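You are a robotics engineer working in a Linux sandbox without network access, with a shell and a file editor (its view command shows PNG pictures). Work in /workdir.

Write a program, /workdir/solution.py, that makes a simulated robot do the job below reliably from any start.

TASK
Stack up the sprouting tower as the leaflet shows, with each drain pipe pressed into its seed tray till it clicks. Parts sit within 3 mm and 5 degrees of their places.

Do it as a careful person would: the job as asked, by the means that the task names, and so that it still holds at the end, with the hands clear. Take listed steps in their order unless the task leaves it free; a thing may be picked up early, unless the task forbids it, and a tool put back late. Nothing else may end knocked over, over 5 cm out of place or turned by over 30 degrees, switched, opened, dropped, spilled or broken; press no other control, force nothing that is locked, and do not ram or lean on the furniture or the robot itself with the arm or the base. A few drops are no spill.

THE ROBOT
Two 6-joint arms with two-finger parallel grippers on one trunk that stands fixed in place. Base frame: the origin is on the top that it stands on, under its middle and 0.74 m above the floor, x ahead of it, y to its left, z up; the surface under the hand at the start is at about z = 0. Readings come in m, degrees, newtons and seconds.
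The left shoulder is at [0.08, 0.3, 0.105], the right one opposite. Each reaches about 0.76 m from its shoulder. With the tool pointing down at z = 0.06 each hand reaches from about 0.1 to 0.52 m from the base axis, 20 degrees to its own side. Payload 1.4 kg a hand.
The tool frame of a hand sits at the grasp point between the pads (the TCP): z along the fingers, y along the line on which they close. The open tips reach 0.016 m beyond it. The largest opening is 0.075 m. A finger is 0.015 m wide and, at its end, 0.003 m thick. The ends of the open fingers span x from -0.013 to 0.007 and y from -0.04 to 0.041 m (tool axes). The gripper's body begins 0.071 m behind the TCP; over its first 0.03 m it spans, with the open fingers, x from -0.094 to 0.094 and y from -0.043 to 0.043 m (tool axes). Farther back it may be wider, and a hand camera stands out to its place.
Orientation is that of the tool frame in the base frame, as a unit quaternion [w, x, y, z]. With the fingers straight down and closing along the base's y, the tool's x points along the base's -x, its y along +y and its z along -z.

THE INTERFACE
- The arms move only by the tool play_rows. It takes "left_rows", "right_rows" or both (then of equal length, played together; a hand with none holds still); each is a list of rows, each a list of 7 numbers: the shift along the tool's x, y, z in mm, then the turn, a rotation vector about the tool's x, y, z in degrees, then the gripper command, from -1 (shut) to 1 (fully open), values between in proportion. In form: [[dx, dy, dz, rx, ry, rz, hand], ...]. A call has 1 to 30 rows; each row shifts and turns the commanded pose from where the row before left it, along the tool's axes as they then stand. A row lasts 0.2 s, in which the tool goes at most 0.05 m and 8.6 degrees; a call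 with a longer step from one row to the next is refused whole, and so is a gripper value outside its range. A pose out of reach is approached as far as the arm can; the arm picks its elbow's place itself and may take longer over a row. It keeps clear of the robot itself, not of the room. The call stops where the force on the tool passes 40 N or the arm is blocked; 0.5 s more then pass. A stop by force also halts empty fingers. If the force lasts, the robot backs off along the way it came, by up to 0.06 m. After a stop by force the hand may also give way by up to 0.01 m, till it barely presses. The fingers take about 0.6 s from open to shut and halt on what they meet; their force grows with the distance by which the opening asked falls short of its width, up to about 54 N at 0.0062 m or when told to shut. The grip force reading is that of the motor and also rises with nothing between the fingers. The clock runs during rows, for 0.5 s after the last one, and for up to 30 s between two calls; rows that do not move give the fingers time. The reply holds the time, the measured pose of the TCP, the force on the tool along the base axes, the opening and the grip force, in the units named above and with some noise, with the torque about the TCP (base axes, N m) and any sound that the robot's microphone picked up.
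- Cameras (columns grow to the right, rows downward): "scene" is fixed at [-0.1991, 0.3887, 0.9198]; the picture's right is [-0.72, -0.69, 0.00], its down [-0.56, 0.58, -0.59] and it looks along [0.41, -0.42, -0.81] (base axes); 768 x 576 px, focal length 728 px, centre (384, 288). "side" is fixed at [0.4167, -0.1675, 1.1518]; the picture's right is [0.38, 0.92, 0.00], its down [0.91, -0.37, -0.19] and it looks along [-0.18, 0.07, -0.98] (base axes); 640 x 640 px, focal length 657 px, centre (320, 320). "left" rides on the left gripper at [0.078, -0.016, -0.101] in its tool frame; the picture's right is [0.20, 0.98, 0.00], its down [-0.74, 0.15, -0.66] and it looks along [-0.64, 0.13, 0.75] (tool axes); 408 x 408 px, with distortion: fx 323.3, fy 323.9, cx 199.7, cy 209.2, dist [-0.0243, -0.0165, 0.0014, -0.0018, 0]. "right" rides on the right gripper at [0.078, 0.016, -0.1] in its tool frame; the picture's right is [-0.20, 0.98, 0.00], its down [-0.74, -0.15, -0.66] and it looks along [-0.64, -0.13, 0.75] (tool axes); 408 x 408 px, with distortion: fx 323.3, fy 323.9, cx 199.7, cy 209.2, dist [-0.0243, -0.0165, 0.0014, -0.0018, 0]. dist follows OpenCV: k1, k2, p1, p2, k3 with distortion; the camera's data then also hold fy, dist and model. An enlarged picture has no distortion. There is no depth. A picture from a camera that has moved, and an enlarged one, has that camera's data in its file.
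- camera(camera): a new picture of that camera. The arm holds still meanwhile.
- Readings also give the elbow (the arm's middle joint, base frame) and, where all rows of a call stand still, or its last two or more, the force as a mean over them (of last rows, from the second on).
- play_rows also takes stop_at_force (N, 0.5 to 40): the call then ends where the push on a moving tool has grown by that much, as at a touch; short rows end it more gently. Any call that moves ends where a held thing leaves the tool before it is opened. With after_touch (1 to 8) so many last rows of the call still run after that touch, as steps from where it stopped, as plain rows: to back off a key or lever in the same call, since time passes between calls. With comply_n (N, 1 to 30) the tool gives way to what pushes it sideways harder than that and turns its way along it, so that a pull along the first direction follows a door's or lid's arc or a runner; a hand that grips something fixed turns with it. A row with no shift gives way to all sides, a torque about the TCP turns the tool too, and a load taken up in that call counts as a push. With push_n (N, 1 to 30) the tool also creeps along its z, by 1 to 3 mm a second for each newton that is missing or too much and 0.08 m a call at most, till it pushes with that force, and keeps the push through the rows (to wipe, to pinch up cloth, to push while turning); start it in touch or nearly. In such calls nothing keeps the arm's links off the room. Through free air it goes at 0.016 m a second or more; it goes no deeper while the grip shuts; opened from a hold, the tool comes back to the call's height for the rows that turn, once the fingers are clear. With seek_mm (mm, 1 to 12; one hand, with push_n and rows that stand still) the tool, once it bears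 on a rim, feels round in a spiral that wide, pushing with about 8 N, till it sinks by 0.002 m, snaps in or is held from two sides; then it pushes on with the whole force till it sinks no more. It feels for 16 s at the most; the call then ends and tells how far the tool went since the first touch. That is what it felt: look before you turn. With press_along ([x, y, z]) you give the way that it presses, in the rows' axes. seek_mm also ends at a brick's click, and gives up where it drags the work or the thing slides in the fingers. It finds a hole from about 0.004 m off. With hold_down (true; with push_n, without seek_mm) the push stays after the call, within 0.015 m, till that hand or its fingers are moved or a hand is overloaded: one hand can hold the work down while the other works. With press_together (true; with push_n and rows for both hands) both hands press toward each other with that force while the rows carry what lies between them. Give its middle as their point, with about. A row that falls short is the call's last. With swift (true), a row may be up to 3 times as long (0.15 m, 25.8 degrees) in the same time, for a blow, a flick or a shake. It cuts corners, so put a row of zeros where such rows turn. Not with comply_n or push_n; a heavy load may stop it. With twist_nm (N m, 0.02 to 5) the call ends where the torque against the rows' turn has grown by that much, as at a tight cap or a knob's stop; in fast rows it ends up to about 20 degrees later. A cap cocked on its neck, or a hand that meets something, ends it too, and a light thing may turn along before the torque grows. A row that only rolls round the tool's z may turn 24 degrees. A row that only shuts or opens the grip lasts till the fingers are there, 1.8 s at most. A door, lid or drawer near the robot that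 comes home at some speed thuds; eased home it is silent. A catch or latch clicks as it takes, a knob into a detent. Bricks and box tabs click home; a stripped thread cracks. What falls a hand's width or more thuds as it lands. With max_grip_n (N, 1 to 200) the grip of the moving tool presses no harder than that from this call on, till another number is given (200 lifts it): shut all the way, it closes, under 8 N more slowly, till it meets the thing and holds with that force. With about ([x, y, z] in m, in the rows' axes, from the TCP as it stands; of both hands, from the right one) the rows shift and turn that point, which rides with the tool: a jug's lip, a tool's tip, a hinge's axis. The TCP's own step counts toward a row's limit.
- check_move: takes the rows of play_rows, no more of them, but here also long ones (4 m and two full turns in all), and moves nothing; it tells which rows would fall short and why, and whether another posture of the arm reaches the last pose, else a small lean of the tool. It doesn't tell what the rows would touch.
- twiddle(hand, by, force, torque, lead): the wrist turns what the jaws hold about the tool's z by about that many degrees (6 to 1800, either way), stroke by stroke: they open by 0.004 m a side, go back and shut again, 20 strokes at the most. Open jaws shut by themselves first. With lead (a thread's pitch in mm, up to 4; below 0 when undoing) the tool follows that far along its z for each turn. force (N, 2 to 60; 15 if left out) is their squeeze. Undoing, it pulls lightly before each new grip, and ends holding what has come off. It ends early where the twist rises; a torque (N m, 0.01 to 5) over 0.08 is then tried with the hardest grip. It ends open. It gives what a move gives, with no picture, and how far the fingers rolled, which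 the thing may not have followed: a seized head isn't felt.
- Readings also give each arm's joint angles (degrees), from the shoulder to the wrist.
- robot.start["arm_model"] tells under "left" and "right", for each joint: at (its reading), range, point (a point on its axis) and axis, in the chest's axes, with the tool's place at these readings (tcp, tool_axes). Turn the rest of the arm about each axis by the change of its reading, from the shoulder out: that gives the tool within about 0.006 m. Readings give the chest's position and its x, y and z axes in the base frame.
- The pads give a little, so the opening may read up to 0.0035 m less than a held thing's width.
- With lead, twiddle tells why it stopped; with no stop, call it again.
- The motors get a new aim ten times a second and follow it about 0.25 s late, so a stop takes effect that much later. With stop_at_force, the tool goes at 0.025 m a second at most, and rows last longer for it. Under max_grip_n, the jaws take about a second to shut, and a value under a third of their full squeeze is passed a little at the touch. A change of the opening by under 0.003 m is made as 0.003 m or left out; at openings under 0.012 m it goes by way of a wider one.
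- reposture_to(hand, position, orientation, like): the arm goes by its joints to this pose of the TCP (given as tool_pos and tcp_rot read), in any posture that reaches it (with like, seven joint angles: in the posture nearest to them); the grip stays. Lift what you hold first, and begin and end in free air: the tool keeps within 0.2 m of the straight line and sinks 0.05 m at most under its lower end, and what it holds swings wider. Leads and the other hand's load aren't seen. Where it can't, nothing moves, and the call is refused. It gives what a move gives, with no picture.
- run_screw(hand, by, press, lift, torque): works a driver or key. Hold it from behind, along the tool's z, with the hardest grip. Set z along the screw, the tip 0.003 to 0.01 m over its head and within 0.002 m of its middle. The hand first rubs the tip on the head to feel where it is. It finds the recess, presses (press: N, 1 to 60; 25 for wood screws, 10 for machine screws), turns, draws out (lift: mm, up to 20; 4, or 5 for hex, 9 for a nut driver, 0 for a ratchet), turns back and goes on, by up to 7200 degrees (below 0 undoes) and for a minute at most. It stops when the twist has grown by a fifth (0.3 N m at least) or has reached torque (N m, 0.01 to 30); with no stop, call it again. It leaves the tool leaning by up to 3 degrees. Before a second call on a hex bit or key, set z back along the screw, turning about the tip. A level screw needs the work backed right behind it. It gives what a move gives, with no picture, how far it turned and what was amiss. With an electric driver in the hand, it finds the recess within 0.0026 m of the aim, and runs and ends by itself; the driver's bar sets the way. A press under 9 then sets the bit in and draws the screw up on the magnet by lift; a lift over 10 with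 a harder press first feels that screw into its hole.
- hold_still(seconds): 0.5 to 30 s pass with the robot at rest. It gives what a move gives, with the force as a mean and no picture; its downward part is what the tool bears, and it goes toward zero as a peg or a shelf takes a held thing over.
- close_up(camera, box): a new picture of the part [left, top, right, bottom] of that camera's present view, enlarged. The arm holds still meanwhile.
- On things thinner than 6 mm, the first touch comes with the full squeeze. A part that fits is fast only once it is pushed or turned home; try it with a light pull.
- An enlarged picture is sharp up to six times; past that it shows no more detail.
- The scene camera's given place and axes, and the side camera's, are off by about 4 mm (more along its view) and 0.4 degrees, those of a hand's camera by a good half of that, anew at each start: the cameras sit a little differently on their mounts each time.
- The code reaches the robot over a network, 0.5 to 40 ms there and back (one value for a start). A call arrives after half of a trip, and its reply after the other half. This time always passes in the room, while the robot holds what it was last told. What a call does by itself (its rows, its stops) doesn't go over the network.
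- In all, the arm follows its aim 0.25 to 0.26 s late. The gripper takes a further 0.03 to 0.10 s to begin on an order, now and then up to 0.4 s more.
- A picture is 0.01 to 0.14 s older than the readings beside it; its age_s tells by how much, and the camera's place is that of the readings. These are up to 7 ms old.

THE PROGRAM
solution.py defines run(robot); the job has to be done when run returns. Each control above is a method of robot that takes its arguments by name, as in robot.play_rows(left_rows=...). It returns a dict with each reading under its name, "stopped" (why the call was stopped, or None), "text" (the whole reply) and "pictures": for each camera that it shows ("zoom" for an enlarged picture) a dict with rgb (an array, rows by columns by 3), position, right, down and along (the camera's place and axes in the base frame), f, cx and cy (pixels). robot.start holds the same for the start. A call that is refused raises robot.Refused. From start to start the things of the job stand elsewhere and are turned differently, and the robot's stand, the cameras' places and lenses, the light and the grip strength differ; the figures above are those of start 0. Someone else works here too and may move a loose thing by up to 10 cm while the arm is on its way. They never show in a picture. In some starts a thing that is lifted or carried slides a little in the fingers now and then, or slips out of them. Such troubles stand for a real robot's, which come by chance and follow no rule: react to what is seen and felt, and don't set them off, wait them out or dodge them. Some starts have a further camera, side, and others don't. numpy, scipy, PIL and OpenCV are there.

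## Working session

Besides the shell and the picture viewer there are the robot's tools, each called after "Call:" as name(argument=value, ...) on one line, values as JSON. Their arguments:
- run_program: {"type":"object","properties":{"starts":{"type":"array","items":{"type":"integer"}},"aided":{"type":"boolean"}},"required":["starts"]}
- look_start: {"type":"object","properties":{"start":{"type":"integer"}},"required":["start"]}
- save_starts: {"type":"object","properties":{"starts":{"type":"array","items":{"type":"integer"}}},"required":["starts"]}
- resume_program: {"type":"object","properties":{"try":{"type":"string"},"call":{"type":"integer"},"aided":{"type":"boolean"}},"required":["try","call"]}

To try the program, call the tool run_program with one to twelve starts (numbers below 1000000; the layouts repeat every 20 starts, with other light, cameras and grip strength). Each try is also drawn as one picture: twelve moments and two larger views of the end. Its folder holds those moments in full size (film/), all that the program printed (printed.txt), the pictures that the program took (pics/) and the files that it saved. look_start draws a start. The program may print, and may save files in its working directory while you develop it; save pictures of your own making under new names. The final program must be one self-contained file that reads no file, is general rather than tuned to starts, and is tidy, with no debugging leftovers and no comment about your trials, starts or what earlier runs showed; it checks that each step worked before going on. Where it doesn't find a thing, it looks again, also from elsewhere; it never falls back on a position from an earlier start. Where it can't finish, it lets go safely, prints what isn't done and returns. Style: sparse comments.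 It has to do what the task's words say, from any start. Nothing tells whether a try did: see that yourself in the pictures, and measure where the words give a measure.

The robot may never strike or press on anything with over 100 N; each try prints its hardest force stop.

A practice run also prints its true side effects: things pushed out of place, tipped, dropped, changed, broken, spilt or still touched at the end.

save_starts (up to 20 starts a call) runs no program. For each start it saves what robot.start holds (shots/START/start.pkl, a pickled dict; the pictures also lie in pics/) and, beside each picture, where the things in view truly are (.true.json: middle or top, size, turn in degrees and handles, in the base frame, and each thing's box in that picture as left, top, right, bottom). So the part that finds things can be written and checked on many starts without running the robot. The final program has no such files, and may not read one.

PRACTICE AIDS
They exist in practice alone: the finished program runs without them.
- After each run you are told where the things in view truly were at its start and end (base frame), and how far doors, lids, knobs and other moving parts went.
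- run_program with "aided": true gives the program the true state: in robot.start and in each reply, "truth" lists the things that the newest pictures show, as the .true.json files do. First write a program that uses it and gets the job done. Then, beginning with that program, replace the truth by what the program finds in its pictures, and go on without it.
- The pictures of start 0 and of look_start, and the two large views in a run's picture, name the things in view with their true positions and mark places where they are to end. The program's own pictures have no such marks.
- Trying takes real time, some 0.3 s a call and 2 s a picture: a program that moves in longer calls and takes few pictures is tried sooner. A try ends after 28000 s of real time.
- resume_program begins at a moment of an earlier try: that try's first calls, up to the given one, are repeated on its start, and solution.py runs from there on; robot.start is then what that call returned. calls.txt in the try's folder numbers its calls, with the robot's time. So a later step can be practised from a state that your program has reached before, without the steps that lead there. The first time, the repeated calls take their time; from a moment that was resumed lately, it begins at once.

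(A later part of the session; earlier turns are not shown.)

```bash
cd /workdir && ls && wc -l src/*.py dev/hook.py && cat build.sh && cat src/a_base.py src/b_shapes.py
```

```text
__pycache__
build.sh
dev
ev.sh
mont.py
pics
runs
shots
show.py
solution.py
src
start0
   137 src/a_base.py
   214 src/b_shapes.py
   251 src/c_fit.py
   200 src/d_arm.py
   175 src/e_find.py
   181 src/f_plan.py
   160 src/g_room.py
   626 src/h_job.py
   127 dev/hook.py
  2071 total
cd /workdir; if [ "$1" = final ]; then cat src/*.py > solution.py; else cat src/*.py dev/hook.py > solution.py; fi; python3 -m py_compile solution.py
import functools
import math
import numpy as np
import cv2
from scipy.sparse.csgraph import dijkstra
from scipy.spatial import ConvexHull
from scipy.spatial.distance import cdist
from scipy.spatial.transform import Rotation

UP = np.array([0.0, 0.0, 1.0])


def unit(v):
    v = np.asarray(v, float)
    return v / max(math.sqrt(v @ v), 1e-12)


def rot(axis, deg):
    return cv2.Rodrigues(unit(axis) * math.radians(deg))[0]


def rotvec(R):
    return np.degrees(Rotation.from_matrix(R).as_rotvec())


def from_rotvec(v):
    return cv2.Rodrigues(np.radians(v))[0]


def pose(R, p):
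    T = np.eye(4)
    T[:3, :3], T[:3, 3] = R, p
    return T


def translation(d):
    return pose(np.eye(3), d)


def inv(T):
    return pose(T[:3, :3].T, -T[:3, :3].T @ T[:3, 3])


def apply(T, p):
    return np.asarray(p) @ T[:3, :3].T + T[:3, 3]


def angle(a, b):
    return math.degrees(math.acos(max(-1.0, min(1.0, float(unit(a) @ unit(b))))))


def leeway(size, *more):
    """Errors to allow for, as columns: `size` every way, and more along the given vectors."""
    return np.column_stack([size * np.eye(3), *more])


def gauge(errors):
    """The matrix that measures a vector in units of a leeway."""
    return np.linalg.inv(np.linalg.cholesky(errors @ errors.T))


def heading(deg):
    return np.array([math.cos(math.radians(deg)), math.sin(math.radians(deg)), 0.0])


def bearing(v):
    return math.degrees(math.atan2(v[1], v[0]))


def wrap(deg):
    return (deg + 180.0) % 360.0 - 180.0


def tool_axes(yaw, lean=0.0):
    """Fingers down with the hand facing `yaw`, then swung `lean` degrees that way."""
    return rot(UP, yaw) @ rot([0, 1, 0], -lean) @ np.diag([-1.0, 1.0, -1.0])


# ---------------------------------------------------------------- kinematics

SHOULDER_R, SHOULDER_Z, UPPER, FORE, FORE_RISE = 0.02, 0.105, 0.264, 0.245, 0.06
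WRIST_DROP, WRIST_IN_TOOL = 0.074, np.array([-0.044, 0.0, -0.1663])
Q_LOW = np.array([-148.0, -88.0, 2.0, -88.0, -88.0, -118.0])
Q_HIGH = np.array([148.0, 118.0, 175.0, 88.0, 88.0, 118.0])


def arm_base(side):
    return np.array([0.06, 0.3 if side == "left" else -0.3, 0.0])


def forward(side, q):
    """The tool's pose, and the points that the links run through, for joint angles q."""
    y = [0, 1, 0]
    R = rot(UP, q[0])
    shoulder = arm_base(side) + R @ [SHOULDER_R, 0, SHOULDER_Z]
    R = R @ rot(y, q[1])
    elbow = shoulder + R @ [0, 0, UPPER]
    R = R @ rot(y, q[2] - 90)
    knee = elbow + R @ [0.05, 0, FORE_RISE]
    wrist = elbow + R @ [FORE, 0, FORE_RISE]
    R = R @ rot(y, q[3] - 90)
    hand = wrist + R @ [0, 0, -WRIST_DROP]
    R = R @ rot([1, 0, 0], q[4]) @ rot(UP, q[5]) @ np.diag([-1.0, 1.0, -1.0])
    return pose(R, hand - R @ WRIST_IN_TOOL), np.array([shoulder, elbow, knee, wrist, hand])


def inverse(side, T):
    """Joint angles for a tool pose, and how many degrees are left to the nearest limit."""
    R = T[:3, :3]
    w = T[:3, 3] + R @ WRIST_IN_TOOL - arm_base(side)
    q0 = math.atan2(w[1], w[0])
    c, s = math.cos(q0), math.sin(q0)
    M = np.array([[c, s, 0], [-s, c, 0], [0, 0, 1]]) @ R * [-1.0, 1.0, -1.0]
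    q4 = math.asin(max(-1.0, min(1.0, -M[1, 2])))
    pitch = math.atan2(M[0, 2], M[2, 2])
    q5 = math.atan2(M[1, 0], M[1, 1])
    r = math.hypot(w[0], w[1]) + WRIST_DROP * math.sin(pitch) - SHOULDER_R
    z = w[2] + WRIST_DROP * math.cos(pitch) - SHOULDER_Z
    fore = math.hypot(FORE, FORE_RISE)
    cos_bend = (r * r + z * z - UPPER ** 2 - fore ** 2) / (2 * UPPER * fore)
    bend = math.acos(max(-1.0, min(1.0, cos_bend)))
    q1 = math.atan2(r, z) - math.atan2(fore * math.sin(bend), UPPER + fore * math.cos(bend))
    q2 = bend + math.atan2(FORE_RISE, FORE)
    q = np.degrees([q0, q1, q2, pitch + math.pi - q1 - q2, q4, q5])
    q[3] = wrap(q[3])
    stretch = math.degrees(bend) - 22.0 if cos_bend < 1 else -22.0 - 300 * (cos_bend - 1)
    return q, min(float(np.min(np.minimum(q - Q_LOW, Q_HIGH - q))), stretch)


def jacobian(side, q, point):
    """Shift of a point that rides with the tool (m) and turn of the tool (degrees), per degree of each joint."""
    T, (shoulder, elbow, _, wrist, hand) = forward(side, q)
    across = heading(q[0] + 90)
    swing = rot(across, q[1] + q[2] + q[3] - 180) @ heading(q[0])
    axes = np.array([UP, across, across, across, swing, -T[:3, 2]])
    levers = point - np.array([arm_base(side), shoulder, elbow, wrist, hand, hand])
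    return np.vstack([np.cross(axes, levers).T * math.pi / 180, axes.T])


# ---------------------------------------------------------------- shapes

class Shape:
    """A solid of revolution; the outline runs anticlockwise in (radius, height), in mm.

    A third number marks a corner that shows as a line on the surface, and gives its weight.
    """

    def __init__(self, name, colour, outline):
        self.name, self.colour = name, colour
        self.a = np.array([v[:2] for v in outline], float) * 1e-3
        self.b = np.roll(self.a, -1, 0)
        self.crease = np.array([v[2] if len(v) > 2 else 0.0 for v in outline])
        d = self.b - self.a
        self.normal = np.c_[d[:, 1], -d[:, 0]] / np.linalg.norm(d, axis=1)[:, None]
        self.radius, self.low, self.high = self.a[:, 0].max(), self.a[:, 1].min(), self.a[:, 1].max()
        self.middle = np.array([0, 0, (self.low + self.high) / 2])
        self.extent = math.hypot(self.radius, (self.high - self.low) / 2)
        self.small = self.extent < 0.03
        self.flat = np.abs(d[:, 1]) < 1e-9
        self.side = ~self.flat & (self.a[:, 0] + self.b[:, 0] > 0)

    def first_hit(self, eye, points):
        """Where the rays from eye meet the solid, as a fraction of the way to the points."""
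        D = points - eye
        dz = np.where(np.abs(D[:, 2]) < 1e-9, 1e-9, D[:, 2])[:, None]
        a, b = self.a[self.flat], self.b[self.flat]
        t = (a[:, 1] - eye[2]) / dz
        r = np.hypot(eye[0] + t * D[:, :1], eye[1] + t * D[:, 1:2])
        ok = (t > 0) & (r >= np.minimum(a[:, 0], b[:, 0])) & (r <= np.maximum(a[:, 0], b[:, 0]))
        best = np.where(ok, t, np.inf).min(1)
        a, b = self.a[self.side], self.b[self.side]
        k = (b[:, 0] - a[:, 0]) / (b[:, 1] - a[:, 1])
        r0, dr = a[:, 0] + k * (eye[2] - a[:, 1]), k * dz
        qa = (D[:, :2] ** 2).sum(1)[:, None] - dr ** 2
        qa = np.where(np.abs(qa) < 1e-14, 1e-14, qa)
        qb = (D[:, :2] @ eye[:2])[:, None] - r0 * dr
        disc = qb ** 2 - qa * (eye[:2] @ eye[:2] - r0 ** 2)
        root = np.sqrt(np.maximum(disc, 0))
        for t in ((-qb - root) / qa, (-qb + root) / qa):
            z = eye[2] + t * dz
            ok = (disc > 0) & (t > 0) & (z >= np.minimum(a[:, 1], b[:, 1])) & (z <= np.maximum(a[:, 1], b[:, 1]))
            best = np.minimum(best, np.where(ok, t, np.inf).min(1))
        return best

    def distance(self, points):
        rz = np.c_[np.hypot(points[:, 0], points[:, 1]), points[:, 2]]
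        real = self.flat | self.side
        a, d = self.a[real], (self.b - self.a)[real]
        gap = rz[:, None] - a
        gap = gap - d * np.clip((gap * d).sum(2) / (d * d).sum(1), 0, 1)[..., None]
        low, high = np.minimum(a[:, 1], a[:, 1] + d[:, 1]), np.maximum(a[:, 1], a[:, 1] + d[:, 1])
        wall = a[:, 0] + (rz[:, 1:] - a[:, 1]) * d[:, 0] / np.where(high > low, d[:, 1], 1)
        within = ((rz[:, 1:] >= low) & (rz[:, 1:] < high) & (wall > rz[:, :1])).sum(1) % 2
        return np.sqrt((gap ** 2).sum(2).min(1)) * (1 - 2 * within)

    def rings(self, n=20):
        t = np.linspace(0, 2 * np.pi, n, endpoint=False)
        return np.vstack([np.c_[r * np.cos(t), r * np.sin(t), np.full(n, z)] for r, z in self.a])

    def contours(self, eye, step):
        """Edges seen from eye: points, tangents, outward normals, weights, and which lie on the outline."""
        parts = []
        for i, (r, z) in enumerate(self.a):
            n0, n1 = self.normal[i - 1], self.normal[i]
            convex = n0[0] * n1[1] - n0[1] * n1[0] > 0
            if r < 1e-4 or not (convex or self.crease[i]):
                continue
            n = max(12, int(2 * np.pi * r / step))
            phi = (np.arange(n) + 0.5) * 2 * np.pi / n
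            c, s, zero = np.cos(phi), np.sin(phi), np.zeros(n)
            dr, dz = eye[0] * c + eye[1] * s - r, eye[2] - z
            f0, f1 = n0[0] * dr + n0[1] * dz > 0, n1[0] * dr + n1[1] * dz > 0
            w = np.where(f0 & f1, self.crease[i], ((f0 ^ f1) & convex) * 1.0)
            m = n0 + n1
            parts.append(np.c_[r * c, r * s, zero + z, -s, c, zero, m[0] * c, m[0] * s, zero + m[1], w, f0 ^ f1])
        rho, toward = math.hypot(eye[0], eye[1]), math.atan2(eye[1], eye[0])
        for a, b, (nr, nz) in zip(self.a, self.b, self.normal):
            n = int(round(np.linalg.norm(b - a) / step))
            if nr < 0.3 or n == 0 or abs(a[0] * nr - nz * (eye[2] - a[1])) >= nr * rho:
                continue
            half = math.acos((a[0] * nr - nz * (eye[2] - a[1])) / (nr * rho))
            rz = a + ((np.arange(n) + 0.5) / n)[:, None] * (b - a)
            for phi in (toward - half, toward + half):
                c, s = math.cos(phi), math.sin(phi)
                rest = [-nz * c, -nz * s, nr, nr * c, nr * s, nz, 1.0, 1.0]
                parts.append(np.c_[rz[:, 0] * c, rz[:, 0] * s, rz[:, 1], np.tile(rest, (n, 1))])
        E = np.vstack(parts)
        E = E[E[:, 9] > 0]
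        ray = E[:, :3] - eye
        out = np.cross(ray, E[:, 3:6])
        out *= (np.sign((out * E[:, 6:9]).sum(1)) / np.maximum(np.linalg.norm(out, axis=1), 1e-12))[:, None]
        hit = self.first_hit(eye, E[:, :3] + out * 6e-5)
        seen = hit > 1 - 6e-4 / np.linalg.norm(ray, axis=1)
        return E[seen, :3], E[seen, 3:6], out[seen], E[seen, 9], np.isinf(hit[seen]) & (E[seen, 10] > 0)


class Body:
    """A shape at a pose; the turn about its own axis has no meaning."""

    def __init__(self, shape, T):
        self.shape, self.T, self.extent = shape, T, shape.extent

    @property
    def origin(self):
        return self.T[:3, 3]

    @property
    def axis(self):
        return self.T[:3, 2]

    @property
    def middle(self):
        return apply(self.T, self.shape.middle)

    def at(self, height):
        return self.origin + self.axis * height

    def moved(self, T):
        return Body(self.shape, T @ self.T)

    def first_hit(self, eye, points):
        back = inv(self.T)
        return self.shape.first_hit(apply(back, eye), apply(back, points))

    def distance(self, points):
        return self.shape.distance((points - self.origin) @ self.T[:3, :3])


def turn_onto(a, b):
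    axis = np.cross(a, b)
    return rot(axis if np.linalg.norm(axis) > 1e-9 else np.cross(a, [0.6, 0.8, 0.01]), angle(a, b))


def body_at(shape, point, axis=UP, height=0.0):
    """A body whose axis passes through point, at that height above its origin."""
    return Body(shape, pose(turn_onto(UP, axis), np.asarray(point) - unit(axis) * height))


class Convex:
    def __init__(self, points, planes=None):
        self.points = np.asarray(points, float)
        self.planes = np.unique(ConvexHull(self.points).equations.round(6), axis=0) if planes is None else planes
        self.middle = self.points.mean(0)
        self.extent = np.linalg.norm(self.points - self.middle, axis=1).max()

    def moved(self, T, margin=0.0):
        normals = self.planes[:, :3] @ T[:3, :3].T
        return Convex(apply(T, self.points), np.c_[normals, self.planes[:, 3] - normals @ T[:3, 3] - margin])

    def first_hit(self, eye, points):
        slope = (points - eye) @ self.planes[:, :3].T
        slope = np.where(np.abs(slope) < 1e-12, 1e-12, slope)
        t = -(self.planes[:, :3] @ eye + self.planes[:, 3]) / slope
        enter, leave = np.where(slope < 0, t, 0).max(1), np.where(slope > 0, t, np.inf).min(1)
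        return np.where(enter < leave, enter, np.inf)

    def distance(self, points):
        return (points @ self.planes[:, :3].T + self.planes[:, 3]).max(1)


def box(x, y, z):
    corners = [(a, b, c) for a in x for b in y for c in z]
    return Convex(corners, np.c_[np.vstack([-np.eye(3), np.eye(3)]), [x[0], y[0], z[0], -x[1], -y[1], -z[1]]])


@functools.lru_cache(maxsize=None)
def rod(length, radius):
    rings = ((-0.9 * radius, 0.55), (-0.3 * radius, 1.08), (length + 0.3 * radius, 1.08), (length + 0.9 * radius, 0.55))
    return Convex([heading(a) * radius * r + UP * z for z, r in rings for a in range(0, 360, 45)])


def bar(a, b, radius):
    d = np.subtract(b, a)
    return rod(round(math.sqrt(d @ d), 3), radius).moved(pose(turn_onto(UP, d), a))


# A finger in sections: z, its extent in x, and its inner and outer face in y (mm).
FINGER = np.array([(16, -5, 7, 0, 2.5), (-10, -30, 7, 0, 7), (-33, -50, 7, 0.5, 17), (-46, -76, 7, 1, 25), (-62, -94, 7, 1, 26)])
FINGER_PIECES = [Convex([(x * 1e-3, y * 1e-3, s[0] * 1e-3) for s in pair for x in s[1:3] for y in s[3:5]])
                 for pair in zip(FINGER, FINGER[1:])]
PALM = box((-0.096, 0.008), (-0.05, 0.05), (-0.09, -0.06))
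MOTORS = box((-0.08, -0.008), (-0.036, 0.036), (-0.21, -0.09))
CAMERA_MOUNT = box((0.0, 0.1), (-0.03, 0.03), (-0.125, -0.095))


def hand_solids(T, opening, margin=0.0):
    sides = [T @ pose(np.diag([1.0, s, 1.0]), [0, s * opening / 2, 0]) for s in (1, -1)]
    return [piece.moved(S, margin) for S in sides for piece in FINGER_PIECES] + [PALM.moved(T, margin)]


def arm_solids(side, q, opening, margin=0.0):
    T, joints = forward(side, q)
    joints = [arm_base(side), *joints]
    links = [bar(a, b, 0.042 + margin) for a, b in zip(joints, joints[1:])]
    return links + [MOTORS.moved(T, margin), CAMERA_MOUNT.moved(T, margin)] + hand_solids(T, opening, margin)


BASIN = Shape("basin", "white", [(0, 0), (57, 0), (60, 3), (60, 45.5, 0.2), (59.5, 46, 0.3), (56, 46, 0.2), (55, 45, 0.3),
                                 (55, 6.5, 0.1), (0, 6.5)])
TRAY_OUTLINE = [(5, 0), (51.5, 0, 0.1), (53.5, 2, 0.1), (53.5, 8), (58, 8), (58, 48, 0.4), (55.6, 48, 0.3), (55, 47.2, 0.2),
                (55, 11.7), (8.9, 11.7, 0.1), (8.9, 16, 0.4), (6.1, 16, 0.4), (5, 14.6, 0.4)]
TRAY = Shape("tray", "green", TRAY_OUTLINE)
PIPE = Shape("pipe", "white", [(0, 0), (3.4, 0, 0.4), (4.8, 1.6, 0.3), (4.8, 7, 0.2), (8, 7, 0.5), (8, 9, 0.5), (6, 9, 0.3),
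                               (6, 21.9, 0.15), (5, 23, 0.3), (3.55, 23, 0.7), (3.55, 12), (0, 12)])
MESH = Shape("mesh", "white", [(13.7, 0), (53.5, 0, 0.2), (53.5, 5, 0.2), (17, 5), (17, 18, 0.5), (14.9, 18, 0.2), (13.7, 16.8, 0.3)])
HUB = Shape("hub", "white", [(13.7, 0), (14, 0), (17, 5), (17, 18, 0.5), (14.9, 18, 0.2), (13.7, 16.8, 0.3)])
BELL = Shape("bell", "red", [(0, 0), (0, 22), (10.7, 22), (10.7, 0.8, 0.3), (13.05, 0.8, 0.3), (13.05, 21.9, 0.3), (11.95, 25, 0.3),
                             (0, 25)])
STACKS = [Shape("stack", "green", [(5, 8 - 40 * n), (58, 8 - 40 * n), *TRAY_OUTLINE[5:]]) for n in range(3)]
LID = Shape("lid", "dark green", [(0, 8), (50.5, 8), (50.5, 0), (52, 0, 0.1), (53.5, 2, 0.1), (53.5, 8), (58, 8, 0.2),
                                  (58, 10.5, 0.2), (12, 14.5, 0.2), (12, 30, 0.4), (10, 32, 0.4), (0, 32)])
```

```bash
cd /workdir && cat src/c_fit.py src/d_arm.py
```

```text
# ---------------------------------------------------------------- fitting shapes to pictures

def ramp(x, low, high):
    return np.clip((x - low) / (high - low), 0.0, 1.0)


def colour_match(rgb, colour):
    r, g, b = rgb[..., 0], rgb[..., 1], rgb[..., 2]
    top = np.maximum(np.maximum(r, g), b) + 6.0
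    if colour == "red":
        return ramp((r - np.maximum(g, b)) / top, 0.33, 0.5)
    if colour == "white":
        return ramp((top - 6.0 - np.minimum(np.minimum(r, g), b)) / top, 0.38, 0.26)
    return ramp((g - np.maximum(r, b)) / top, 0.06, 0.16)


class View:
    """A picture without distortion, from a camera at T."""

    def __init__(self, picture, T, hiders=()):
        self.rgb = np.ascontiguousarray(picture["rgb"], np.float32)
        self.T, self.eye, self.hiders = T, T[:3, 3], list(hiders)
        self.f, self.centre = float(picture["f"]), np.array([picture["cx"], picture["cy"]], float)
        self.size = np.array(self.rgb.shape[1::-1], float)

    def project(self, points):
        c = (np.asarray(points) - self.eye) @ self.T[:3, :3]
        return self.centre + self.f * c[..., :2] / np.maximum(c[..., 2:], 1e-3)

    def depth(self, points):
        return (np.asarray(points) - self.eye) @ self.T[:3, 2]

    def ray(self, uv):
        xy = (np.asarray(uv, float) - self.centre) / self.f
        return np.concatenate([xy, np.ones_like(xy[..., :1])], -1) @ self.T[:3, :3].T

    def on_level(self, uv, z):
        d = self.ray(uv)
        return self.eye + d * (z - self.eye[2]) / np.minimum(d[..., 2:], -1e-3)

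    def inside(self, uv, border=0.0):
        return np.all((uv > border) & (uv < self.size - border), -1)

    def sample(self, uv, image=None):
        uv = np.asarray(uv, np.float32) - 0.5
        return cv2.remap(self.rgb if image is None else image, uv[..., 0], uv[..., 1], cv2.INTER_LINEAR,
                         borderMode=cv2.BORDER_REPLICATE)


class Edges:
    """A body's visible edges in some views, and the picture edges that lie across each of them."""

    def __init__(self, body, views, others, reach, count, plain=False):
        others = others(body) if callable(others) else others
        self.join([self.gather(body, v, others, reach, count, plain) for v in views])

    def join(self, rows):
        rows = [r for r in rows if r is not None]
        self.n = 0
        if rows:
            self.uv, self.normal, self.J, self.weight, self.outer, self.at, self.strength = map(np.concatenate, zip(*rows))
            self.n = len(self.uv)

    @staticmethod
    def gather(body, view, others, reach, count, plain):
        shape, R = body.shape, body.T[:3, :3]
        depth = view.depth(body.middle)
        if depth < 0.02:
            return None
        span = min(shape.extent, 0.6 * view.size.max() * depth / view.f)
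        step = max(span * 16 / count, 2.5 * depth / view.f)
        P, _, out, weight, outer = shape.contours(apply(inv(body.T), view.eye), step)
        P, out = apply(body.T, P), out @ R.T
        uv = view.project(P)
        keep = view.inside(uv, 4) & (view.depth(P) > 0.02)
        for other in list(others) + view.hiders:
            if keep.any():
                hit = other.first_hit(view.eye, P[keep] + out[keep] * 2e-4)
                if isinstance(other, Body) and other.shape.colour[-5:] == shape.colour[-5:]:
                    outer[keep] &= np.isinf(hit)
                keep[keep] = hit > 0.997
        if keep.sum() < 3:
            return None
        P, out, uv, weight, outer = P[keep], out[keep], uv[keep], weight[keep], outer[keep]
        normal = out @ view.T[:3, :2]
        size = np.linalg.norm(normal, axis=1)[:, None]
        normal /= size
        move = out * view.f / (view.depth(P)[:, None] * size)
        J = np.c_[move, np.cross(P - body.middle, move) @ R[:, :2]]

        offsets = np.arange(-reach - 4, reach + 5)
        line = uv[:, None] + normal[:, None] * offsets[None, :, None]
        along = normal[:, None, ::-1] * [1.3, -1.3]
        strip = (view.sample(line) + view.sample(line + along) + view.sample(line - along)) / 3
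        ahead, behind = 0.6 * strip[:, 4:-2] + 0.4 * strip[:, 5:-1], 0.6 * strip[:, 2:-4] + 0.4 * strip[:, 1:-5]
        rise = np.linalg.norm(ahead - behind, axis=2)
        level = (ahead + behind).mean(2) / 2 + 40.0
        left, mid, right = rise[:, :-2], rise[:, 1:-1], rise[:, 2:]
        peak = (mid > left) & (mid >= right) & view.inside(line[:, 4:-4], 2)
        at = offsets[4:-4] + np.clip(0.5 * (left - right) / np.minimum(left - 2 * mid + right, -1e-6), -0.5, 0.5)
        contrast = (mid / level[:, 1:-1]) ** 2
        strength = peak * contrast / (contrast + 0.09 ** 2)
        if not plain:
            inner, beyond = (strip[:, 1:-7] + strip[:, 2:-6]) / 2, (strip[:, 7:-1] + strip[:, 8:]) / 2
            own, there = colour_match(inner, shape.colour), colour_match(beyond, shape.colour)
            if shape.colour == "white":
                there = there * ramp(beyond.mean(2) / (inner.mean(2) + 1), 0.7, 0.95)
            strength *= (0.15 + 0.85 * own) * np.where(outer[:, None], 1 - 0.6 * there, 0.3 + 0.7 * colour_match(beyond, shape.colour))
        best = np.argsort(-strength, 1)[:, :min(10, 2 + reach // 3)]
        return uv, normal, J, weight, outer, np.take_along_axis(at, best, 1), np.take_along_axis(strength, best, 1)

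    def search(self, root, offset, reach, rng):
        """The shifts that fit best, by annealed sampling; root is a square root of the prior's covariance."""
        grid = np.arange(-reach - 1, reach + 1.1, 0.5)
        A = self.J @ root
        spread, V = np.linalg.eigh(A.T @ A / self.n)
        spread = np.sqrt(np.maximum(spread, 1e-12))
        centre = np.linalg.solve(root, -offset)
        seeds, blur = np.zeros((1, len(root))), reach / 2.2
        while blur > 0.7:
            tries = np.repeat(seeds, 1200 // len(seeds), 0)
            tries = np.vstack([seeds, tries + (rng.standard_normal(tries.shape) * np.minimum(1.0, 0.8 * blur / spread)) @ V.T])
            blur /= 1.7
            table = (self.strength[:, :, None] * np.exp(-0.5 * ((grid - self.at[:, :, None]) / max(blur, 0.8)) ** 2)).max(1)
            table = (table * self.weight[:, None]).astype(np.float32)
            index = np.clip(((tries @ A.T - grid[0]) * 2 + 0.5).astype(np.int32), 0, len(grid) - 1)
            score = table.ravel()[index + np.arange(self.n) * len(grid)].sum(1) / self.weight.sum()
            score -= 0.004 * ((tries - centre) ** 2).sum(1)
            seeds = tries[np.argsort(-score)[:24]]
        chosen = [seeds[0]]
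        for s in seeds:
            if len(chosen) < 4 and all(np.abs(A @ (s - c)).mean() > 1.0 for c in chosen):
                chosen.append(s)
        return [root @ s for s in chosen]

    def polish(self, x, information, offset):
        for blur in (1.6, 1.2, 1.0, 0.8, 0.8, 0.8):
            gap = self.at - (self.J @ x)[:, None]
            like = self.strength * np.exp(-0.5 * (gap / blur) ** 2)
            k = like.argmax(1)[:, None]
            gap, like = np.take_along_axis(gap, k, 1)[:, 0], np.take_along_axis(like, k, 1)[:, 0]
            w = like * self.weight / 1.5 ** 2
            H = self.J.T @ (self.J * w[:, None]) + information
            x = x + np.linalg.solve(H, self.J.T @ (w * gap) - information @ (x + offset))
        return (like * self.weight).sum() / self.weight.sum(), x, H


def nudged(body, x):
    R = Rotation.from_rotvec(body.T[:3, :2] @ x[3:]).as_matrix() @ body.T[:3, :3]
    return Body(body.shape, pose(R, body.middle + x[:3] - R @ body.shape.middle))


def fit(guess, views, shift, tilt, others=(), plain=False, count=260):
    """Lay a body on the pictures, starting from a guess that is off by about shift (m) and tilt (degrees).

    Either may be a matrix whose columns are the errors to expect. A plain fit goes by edges of any colour.
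    The others may hide the body; a function gives them if they move with it.
    The result carries score (the share of its edges that were found), seen (their number) and doubt (m).
    """
    rng, prior = np.random.default_rng(0), np.zeros((5, 5))
    shift, tilt = np.dot(np.eye(3), shift), np.radians(np.dot(guess.T[:3, :2].T, tilt))
    prior[:3, :3], prior[3:, 3:] = shift @ shift.T, tilt @ tilt.T
    information, root = np.linalg.inv(prior), np.linalg.cholesky(prior)
    scale = max(v.f / max(v.depth(guess.middle), 0.05) for v in views)
    error = np.linalg.norm(shift, 2) + 0.6 * guess.shape.extent * np.linalg.norm(tilt, 2)
    reach = int(np.clip(2.2 * error * scale, 5, 60))
    body, offset = Body(guess.shape, guess.T), np.zeros(5)
    body.score, body.seen, body.support, body.doubt = 0.0, 0, 0.0, 1.0
    for reach in (reach, max(5, reach // 3), 4, 3):
        edges = Edges(body, views, others, reach, count, plain)
        if edges.n < 12:
            body.score = 0.0
            break
        starts = edges.search(root, offset, reach, rng) if reach > 4 else [np.zeros(5)]
        results = [edges.polish(x, information, offset) for x in starts]
        score, x, H = max(results, key=lambda r: r[0] - 0.004 * (r[1] + offset) @ information @ (r[1] + offset))
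        body, offset = nudged(body, x), offset + x
        body.score, body.seen, body.support = score, edges.n, (score - 0.3) * edges.weight.sum()
        body.covariance = np.linalg.inv(H)
        body.doubt = math.sqrt(np.linalg.eigvalsh(body.covariance[:3, :3])[-1])
    return body


class StackEdges(Edges):
    """The edges of several bodies; each has a matrix that gives its share of a common motion."""

    def __init__(self, bodies, shares, views, others, reach):
        rows = [(self.gather(b, v, [o for o in bodies + others if o is not b], reach, 220, True), share)
                for b, share in zip(bodies, shares) for v in views]
        self.join([(*r[:2], r[2] @ share, *r[3:]) for r, share in rows if r is not None])


def fit_stack(bodies, views, others):
    """Fit bodies that stand on one another, the topmost first: they keep their heights, and each has a little play.

    Gives the bodies and the support for them.
    """
    R, shares = bodies[0].T[:3, :2], []
    for k, body in enumerate(bodies):
        share = np.eye(5, 3 + 2 * len(bodies))
        share[:3, 3:5] = np.cross(R.T, body.middle - bodies[0].middle).T
        share[:3, 5:5 + 2 * k] = np.tile(R, k)
        shares.append(share)
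    root = np.diag([0.002] * 3 + [math.radians(1)] * 2 + [0.0008] * (2 * len(bodies) - 2))
    information, offset, rng = np.linalg.inv(root @ root), np.zeros(len(root)), np.random.default_rng(0)
    for reach in (9, 4, 3):
        edges = StackEdges(bodies, shares, views, others(bodies[0]), reach)
        if edges.n < 12:
            return bodies, 0.0
        starts = edges.search(root, offset, reach, rng) if reach > 4 else [0 * offset]
        score, x, _ = max((edges.polish(x, information, offset) for x in starts), key=lambda r: r[0])
        bodies, offset = [nudged(b, share @ x) for b, share in zip(bodies, shares)], offset + x
    return bodies, (score - 0.3) * edges.weight.sum()


def track(body, views, shift, tilt, others=()):
    """A fit from a good guess. Glossy rims take on the colours round them, so colour doesn't count here."""
    return fit(body, views, shift, tilt, others, True)


def likeliest(fits):
    return max(fits, key=lambda b: b.support)


def slide(view, bodies, others=()):
    """The turn of the camera, of up to 8 degrees, that lays the bodies' outlines on the borders of their colours."""
    scale, score = view.f / view.depth(bodies[0].middle), 0.0
    turns = np.dstack(np.meshgrid(*[np.linspace(-0.14, 0.14, 41)] * 2)).reshape(-1, 2)
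    for body in bodies:
        edges = Edges(body, [view], [b for b in [*bodies, *others] if b is not body], 3, 260)
        if edges.n and edges.outer.any():
            mask = cv2.GaussianBlur(colour_match(view.rgb, body.shape.colour), (0, 0), 0.003 * scale)
            uv, step = edges.uv[edges.outer] + view.f * turns[:, None], 0.004 * scale * edges.normal[edges.outer]
            score += (view.sample(uv - step, mask) - view.sample(uv + step, mask)).sum(1)
    u, v = turns[np.argmax(score * np.exp(-0.5 * (turns ** 2).sum(1) / 0.16 ** 2))]
    at = view.project(bodies[0].middle)
    R = turn_onto(view.ray(at), view.ray(at + view.f * np.array([u, v])))
    return pose(R, view.eye - R @ view.eye)


def refind(body, view, others=(), bulk=None):
    """A fit from a rough guess, first by the colour of the bulk that the body is part of.

    An inner rim may pass for the outer one, so other distances are tried too.
    """
    rough = [fit(Body(bulk or body.shape, body.T), [view], leeway(0.005, view.T[:3, :2] * s), 4, others) for s in (0.004, 0.012)]
    seen = Body(body.shape, likeliest(fit(b, [view], 0.003, 2, others) for b in rough).T)
    shifts = np.outer([0, -0.013, 0.013, -0.026, 0.026, -0.05], seen.middle - view.eye)
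    return likeliest(track(seen.moved(translation(d)), [view], 0.0015, 2, others) for d in shifts)


# ---------------------------------------------------------------- one arm

OPEN = 0.075
STICTION = np.array([0.3, 0.7, 1.0, 0.9, 0.7, 0.8])
JITTER = np.array([0.12, 0.18, 0.18, 0.12, 0.1, 0.1])
LAG = np.array([0.0, 0.0, 0.0, 0.44, 0.44, 0.44])
SHY, GAIN, STRIDE = 0.8, 0.85, 0.002
JOINT_SETS = [[j for j in range(6) if k >> j & 1] for k in range(1, 64)]


class Setback(Exception):
    """A step went wrong in a way that a fresh look and another try may put right."""


def between(A, B, s):
    turn = from_rotvec(rotvec(A[:3, :3].T @ B[:3, :3]) * s)
    return pose(A[:3, :3] @ turn, A[:3, 3] + (B[:3, 3] - A[:3, 3]) * s)


def shifted(T, d):
    return pose(T[:3, :3], T[:3, 3] + d)


def steps_between(A, B, shift, turn):
    return max(np.linalg.norm(B[:3, 3] - A[:3, 3]) / shift, np.linalg.norm(rotvec(A[:3, :3].T @ B[:3, :3])) / turn)


def line(A, B, shift=0.012, turn=3.0):
    n = max(1, math.ceil(steps_between(A, B, shift, turn)))
    return [between(A, B, (i + 1) / n) for i in range(n)]


def camera_pose(picture):
    axes = np.array([picture["right"], picture["down"], picture["along"]], float).T
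    return pose(Rotation.from_matrix(axes).as_matrix(), picture["position"])


class Camera:
    """offset is how far things appear in it from where the room's map has them."""

    def __init__(self, robot, name):
        picture = robot.start["pictures"][name]
        self.robot, self.name, self.offset = robot, name, np.zeros(3)
        self.lens = {k: picture[k] for k in ("f", "cx", "cy", "rgb")}
        self.T = camera_pose(picture)

    def look(self, points=None, hiders=()):
        """A picture of the part of the view that shows these points, or of all of it."""
        view = View(self.lens, self.T)
        low, high = np.zeros(2), view.size
        if points is not None:
            uv = view.project(points)
            half = np.clip(((uv.max(0) - uv.min(0)) / view.size).max() / 2, 1 / 12, 1 / 2) * view.size
            middle = np.clip((uv.max(0) + uv.min(0)) / 2, half, view.size - half)
            low, high = middle - half, middle + half
        reply = self.robot.close_up(camera=self.name, box=[int(round(v)) for v in (*low, *high)])
        return View(reply["pictures"]["zoom"], self.T, hiders)


class Arm:
    """Moves one arm in spite of its joints' friction: each joint is aimed past its goal by what it takes to slip.

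    held is the part in the fingers, in the tool's frame; exit is the shift that takes the hand out of a tight place.
    """

    def __init__(self, robot, side):
        self.robot, self.side = robot, side
        self.camera, self.clicked = Camera(robot, side), False
        self.read(robot.start)
        self.aim, self.grip = self.T, 1.0
        self.mount = inv(self.T) @ self.camera.T
        self.slip = np.array([-STICTION, STICTION])
        self.offset, self.tower_offset, self.blind = np.zeros(3), None, 0.005
        self.hold = self.held = self.exit = None

    def read(self, reply):
        w, x, y, z = reply[self.side + "_tcp_rot"]
        self.T = pose(Rotation.from_quat([x, y, z, w]).as_matrix(), reply[self.side + "_tool_pos"])
        a, s = reply[self.side + "_joint angles"], 1 if self.side == "right" else -1
        self.q = np.array([s * a[0], a[1], a[3], a[4], s * (90 - a[5]), -s * a[6]], float)
        self.opening = reply[self.side + "_grip_width"]
        self.reply = reply
        self.clicked |= any(sound in str(reply.get("heard")) for sound in ("snap", "click"))

    def sync(self):
        """Make the aim known again, by setting it to where the tool is."""
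        x, y, z, w = map(float, Rotation.from_matrix(self.T[:3, :3]).as_quat())
        self.aim = self.T
        try:
            self.read(self.robot.reposture_to(hand=self.side, position=self.T[:3, 3].tolist(), orientation=[w, x, y, z]))
        except self.robot.Refused:
            pass

    def play(self, aims, grips=None, **options):
        rows, poses, last = [], [], self.aim
        for i, aim in enumerate(aims):
            for T in line(last, aim, 0.048, 8.3):
                step, last = inv(last) @ T, T
                rows.append([*map(float, step[:3, 3] * 1e3), *map(float, rotvec(step[:3, :3])),
                             self.grip if grips is None else float(grips[i])])
                poses.append(T)
        self.grip = rows[-1][6]
        size = math.ceil(len(rows) / math.ceil(len(rows) / 30))
        for i in range(0, len(rows), size):
            self.read(self.robot.play_rows(**{self.side + "_rows": rows[i:i + size]}, **options))
            self.aim = poses[i:i + size][-1]
            if self.reply["stopped"]:
                reason = self.reply["stopped"]
                self.sync()
                raise Setback(f"the {self.side} arm stopped: {reason}")

    def lead(self):
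        return inverse(self.side, self.aim)[0] - self.q

    def follow(self, path, rest=1):
        """Go through a list of joint angles, one for each row; each joint is on the point of slipping before it moves."""
        path, lead, aims = np.array([self.q, *path]), np.clip(self.lead(), *self.slip), []
        for k, q in enumerate(path):
            ahead = path[k:] - path[max(k - 1, 0)]
            coming = ahead[(np.abs(ahead) > 0.08).argmax(0), range(6)]
            lead = np.where(coming > 0.08, self.slip[1], np.where(coming < -0.08, self.slip[0], lead))
            lag = LAG * (path[min(k + 1, len(path) - 1)] - q)
            aims.append(forward(self.side, np.clip(q + lead + lag, Q_LOW, Q_HIGH))[0])
        self.play(aims + aims[-1:] * rest)

    def sweep(self, corners):
        path = []
        for a, b in zip(corners, corners[1:]):
            n = int(np.abs((b - a) * [1, 1, 0.9, 0.8, 0.7, 0.6]).max() / 3.5) + 2
            path += [a + (b - a) * (1 - math.cos(math.pi * (k + 1) / n)) / 2 for k in range(n)]
        self.follow(path, 2)

    def glide(self, goal, shift=0.012, free=True):
        before, path = self.q, [inverse(self.side, T)[0] for T in line(self.T, goal, shift, shift * 250)]
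        self.follow(path, 2)
        if free and np.abs(path[-1] - self.q).max() < 0.6:
            self.learn(before, 0.4)

    def learn(self, before, least):
        lead = self.lead()
        for j in np.flatnonzero(np.abs(self.q - before) > least):
            way = int(self.q[j] > before[j])
            usual = (2 * way - 1) * STICTION[j]
            self.slip[way, j] = np.clip((self.slip[way, j] + lead[j]) / 2, usual - 0.6, usual + 0.6)

    def nudge(self, e, J):
        """A small step against the error e, by the joints that will do it most surely; J is their effect on it."""
        before, lead, options = self.q, self.lead(), []
        for js in JOINT_SETS:
            change = np.zeros(6)
            change[js] = np.linalg.solve(J[:, js].T @ J[:, js] + 0.05 * np.eye(len(js)), J[:, js].T @ e)
            way = np.sign(change)
            slack = np.maximum(way * (np.where(way > 0, self.slip[1], self.slip[0]) - lead) - SHY * JITTER, 0) * np.abs(way)
            noise = (J ** 2).sum(0) * (JITTER * np.where(slack > 0.1, 1, 0.6)) ** 2
            options.append((((e - J @ change) ** 2).sum() + 0.5 * noise[js].sum() + 0.05 * change @ change, js, way * slack + GAIN * change))
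        lead = np.clip(lead + min(options, key=lambda o: o[0])[2], self.slip[0] - 1.2, self.slip[1] + 1.2)
        self.play([forward(self.side, np.clip(before + lead, Q_LOW, Q_HIGH))[0]])
        self.learn(before, 0.15)

    def error(self, goal, point):
        return np.r_[apply(goal, point) - apply(self.T, point), rotvec(goal[:3, :3] @ self.T[:3, :3].T)]

    def settle(self, goal, point, tolerance, turn, tries=9):
        """Bring a point of the tool to its place at the goal."""
        W = np.eye(6) / turn
        W[:3, :3] = gauge(tolerance)
        for _ in range(tries):
            e = W @ self.error(goal, point)
            if max(np.linalg.norm(e[:3]), np.linalg.norm(e[3:])) < 1:
                return
            self.nudge(e, W @ jacobian(self.side, self.q, apply(self.T, point)))

    def creep(self, goal, way, point, tolerance, turn):
        """Go to the goal along a straight line that runs that way; False if something holds the tool up."""
        length = self.error(goal, point)[:3] @ way
        for left in np.linspace(length, 0, max(math.ceil(length / STRIDE), 1) + 1)[1:]:
            self.settle(shifted(goal, -way * left), point, tolerance, turn, 4)
            if self.error(goal, point)[:3] @ way > left + 0.0025:
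                return False
        return True

    def relax(self):
        return forward(self.side, self.q + self.slip.mean(0))[0]

    def set_opening(self, opening, **options):
        self.grip = float(np.clip(2 * opening / OPEN - 1, -1, 1))
        self.play([self.aim], **options)

    def look(self, points=None, hiders=()):
        self.camera.T = self.T @ self.mount
        return self.camera.look(points, [*hand_solids(self.T, self.opening, self.blind), *hiders])


def hull(body, margin):
    """Points round a body, for framing it in a picture."""
    a = np.linspace(0, 2 * np.pi, 12, endpoint=False)
    r, s = body.shape.radius + margin, body.shape
    return apply(body.T, [(r * math.cos(t), r * math.sin(t), z) for t in a for z in (s.low - margin, s.high + margin)])
```

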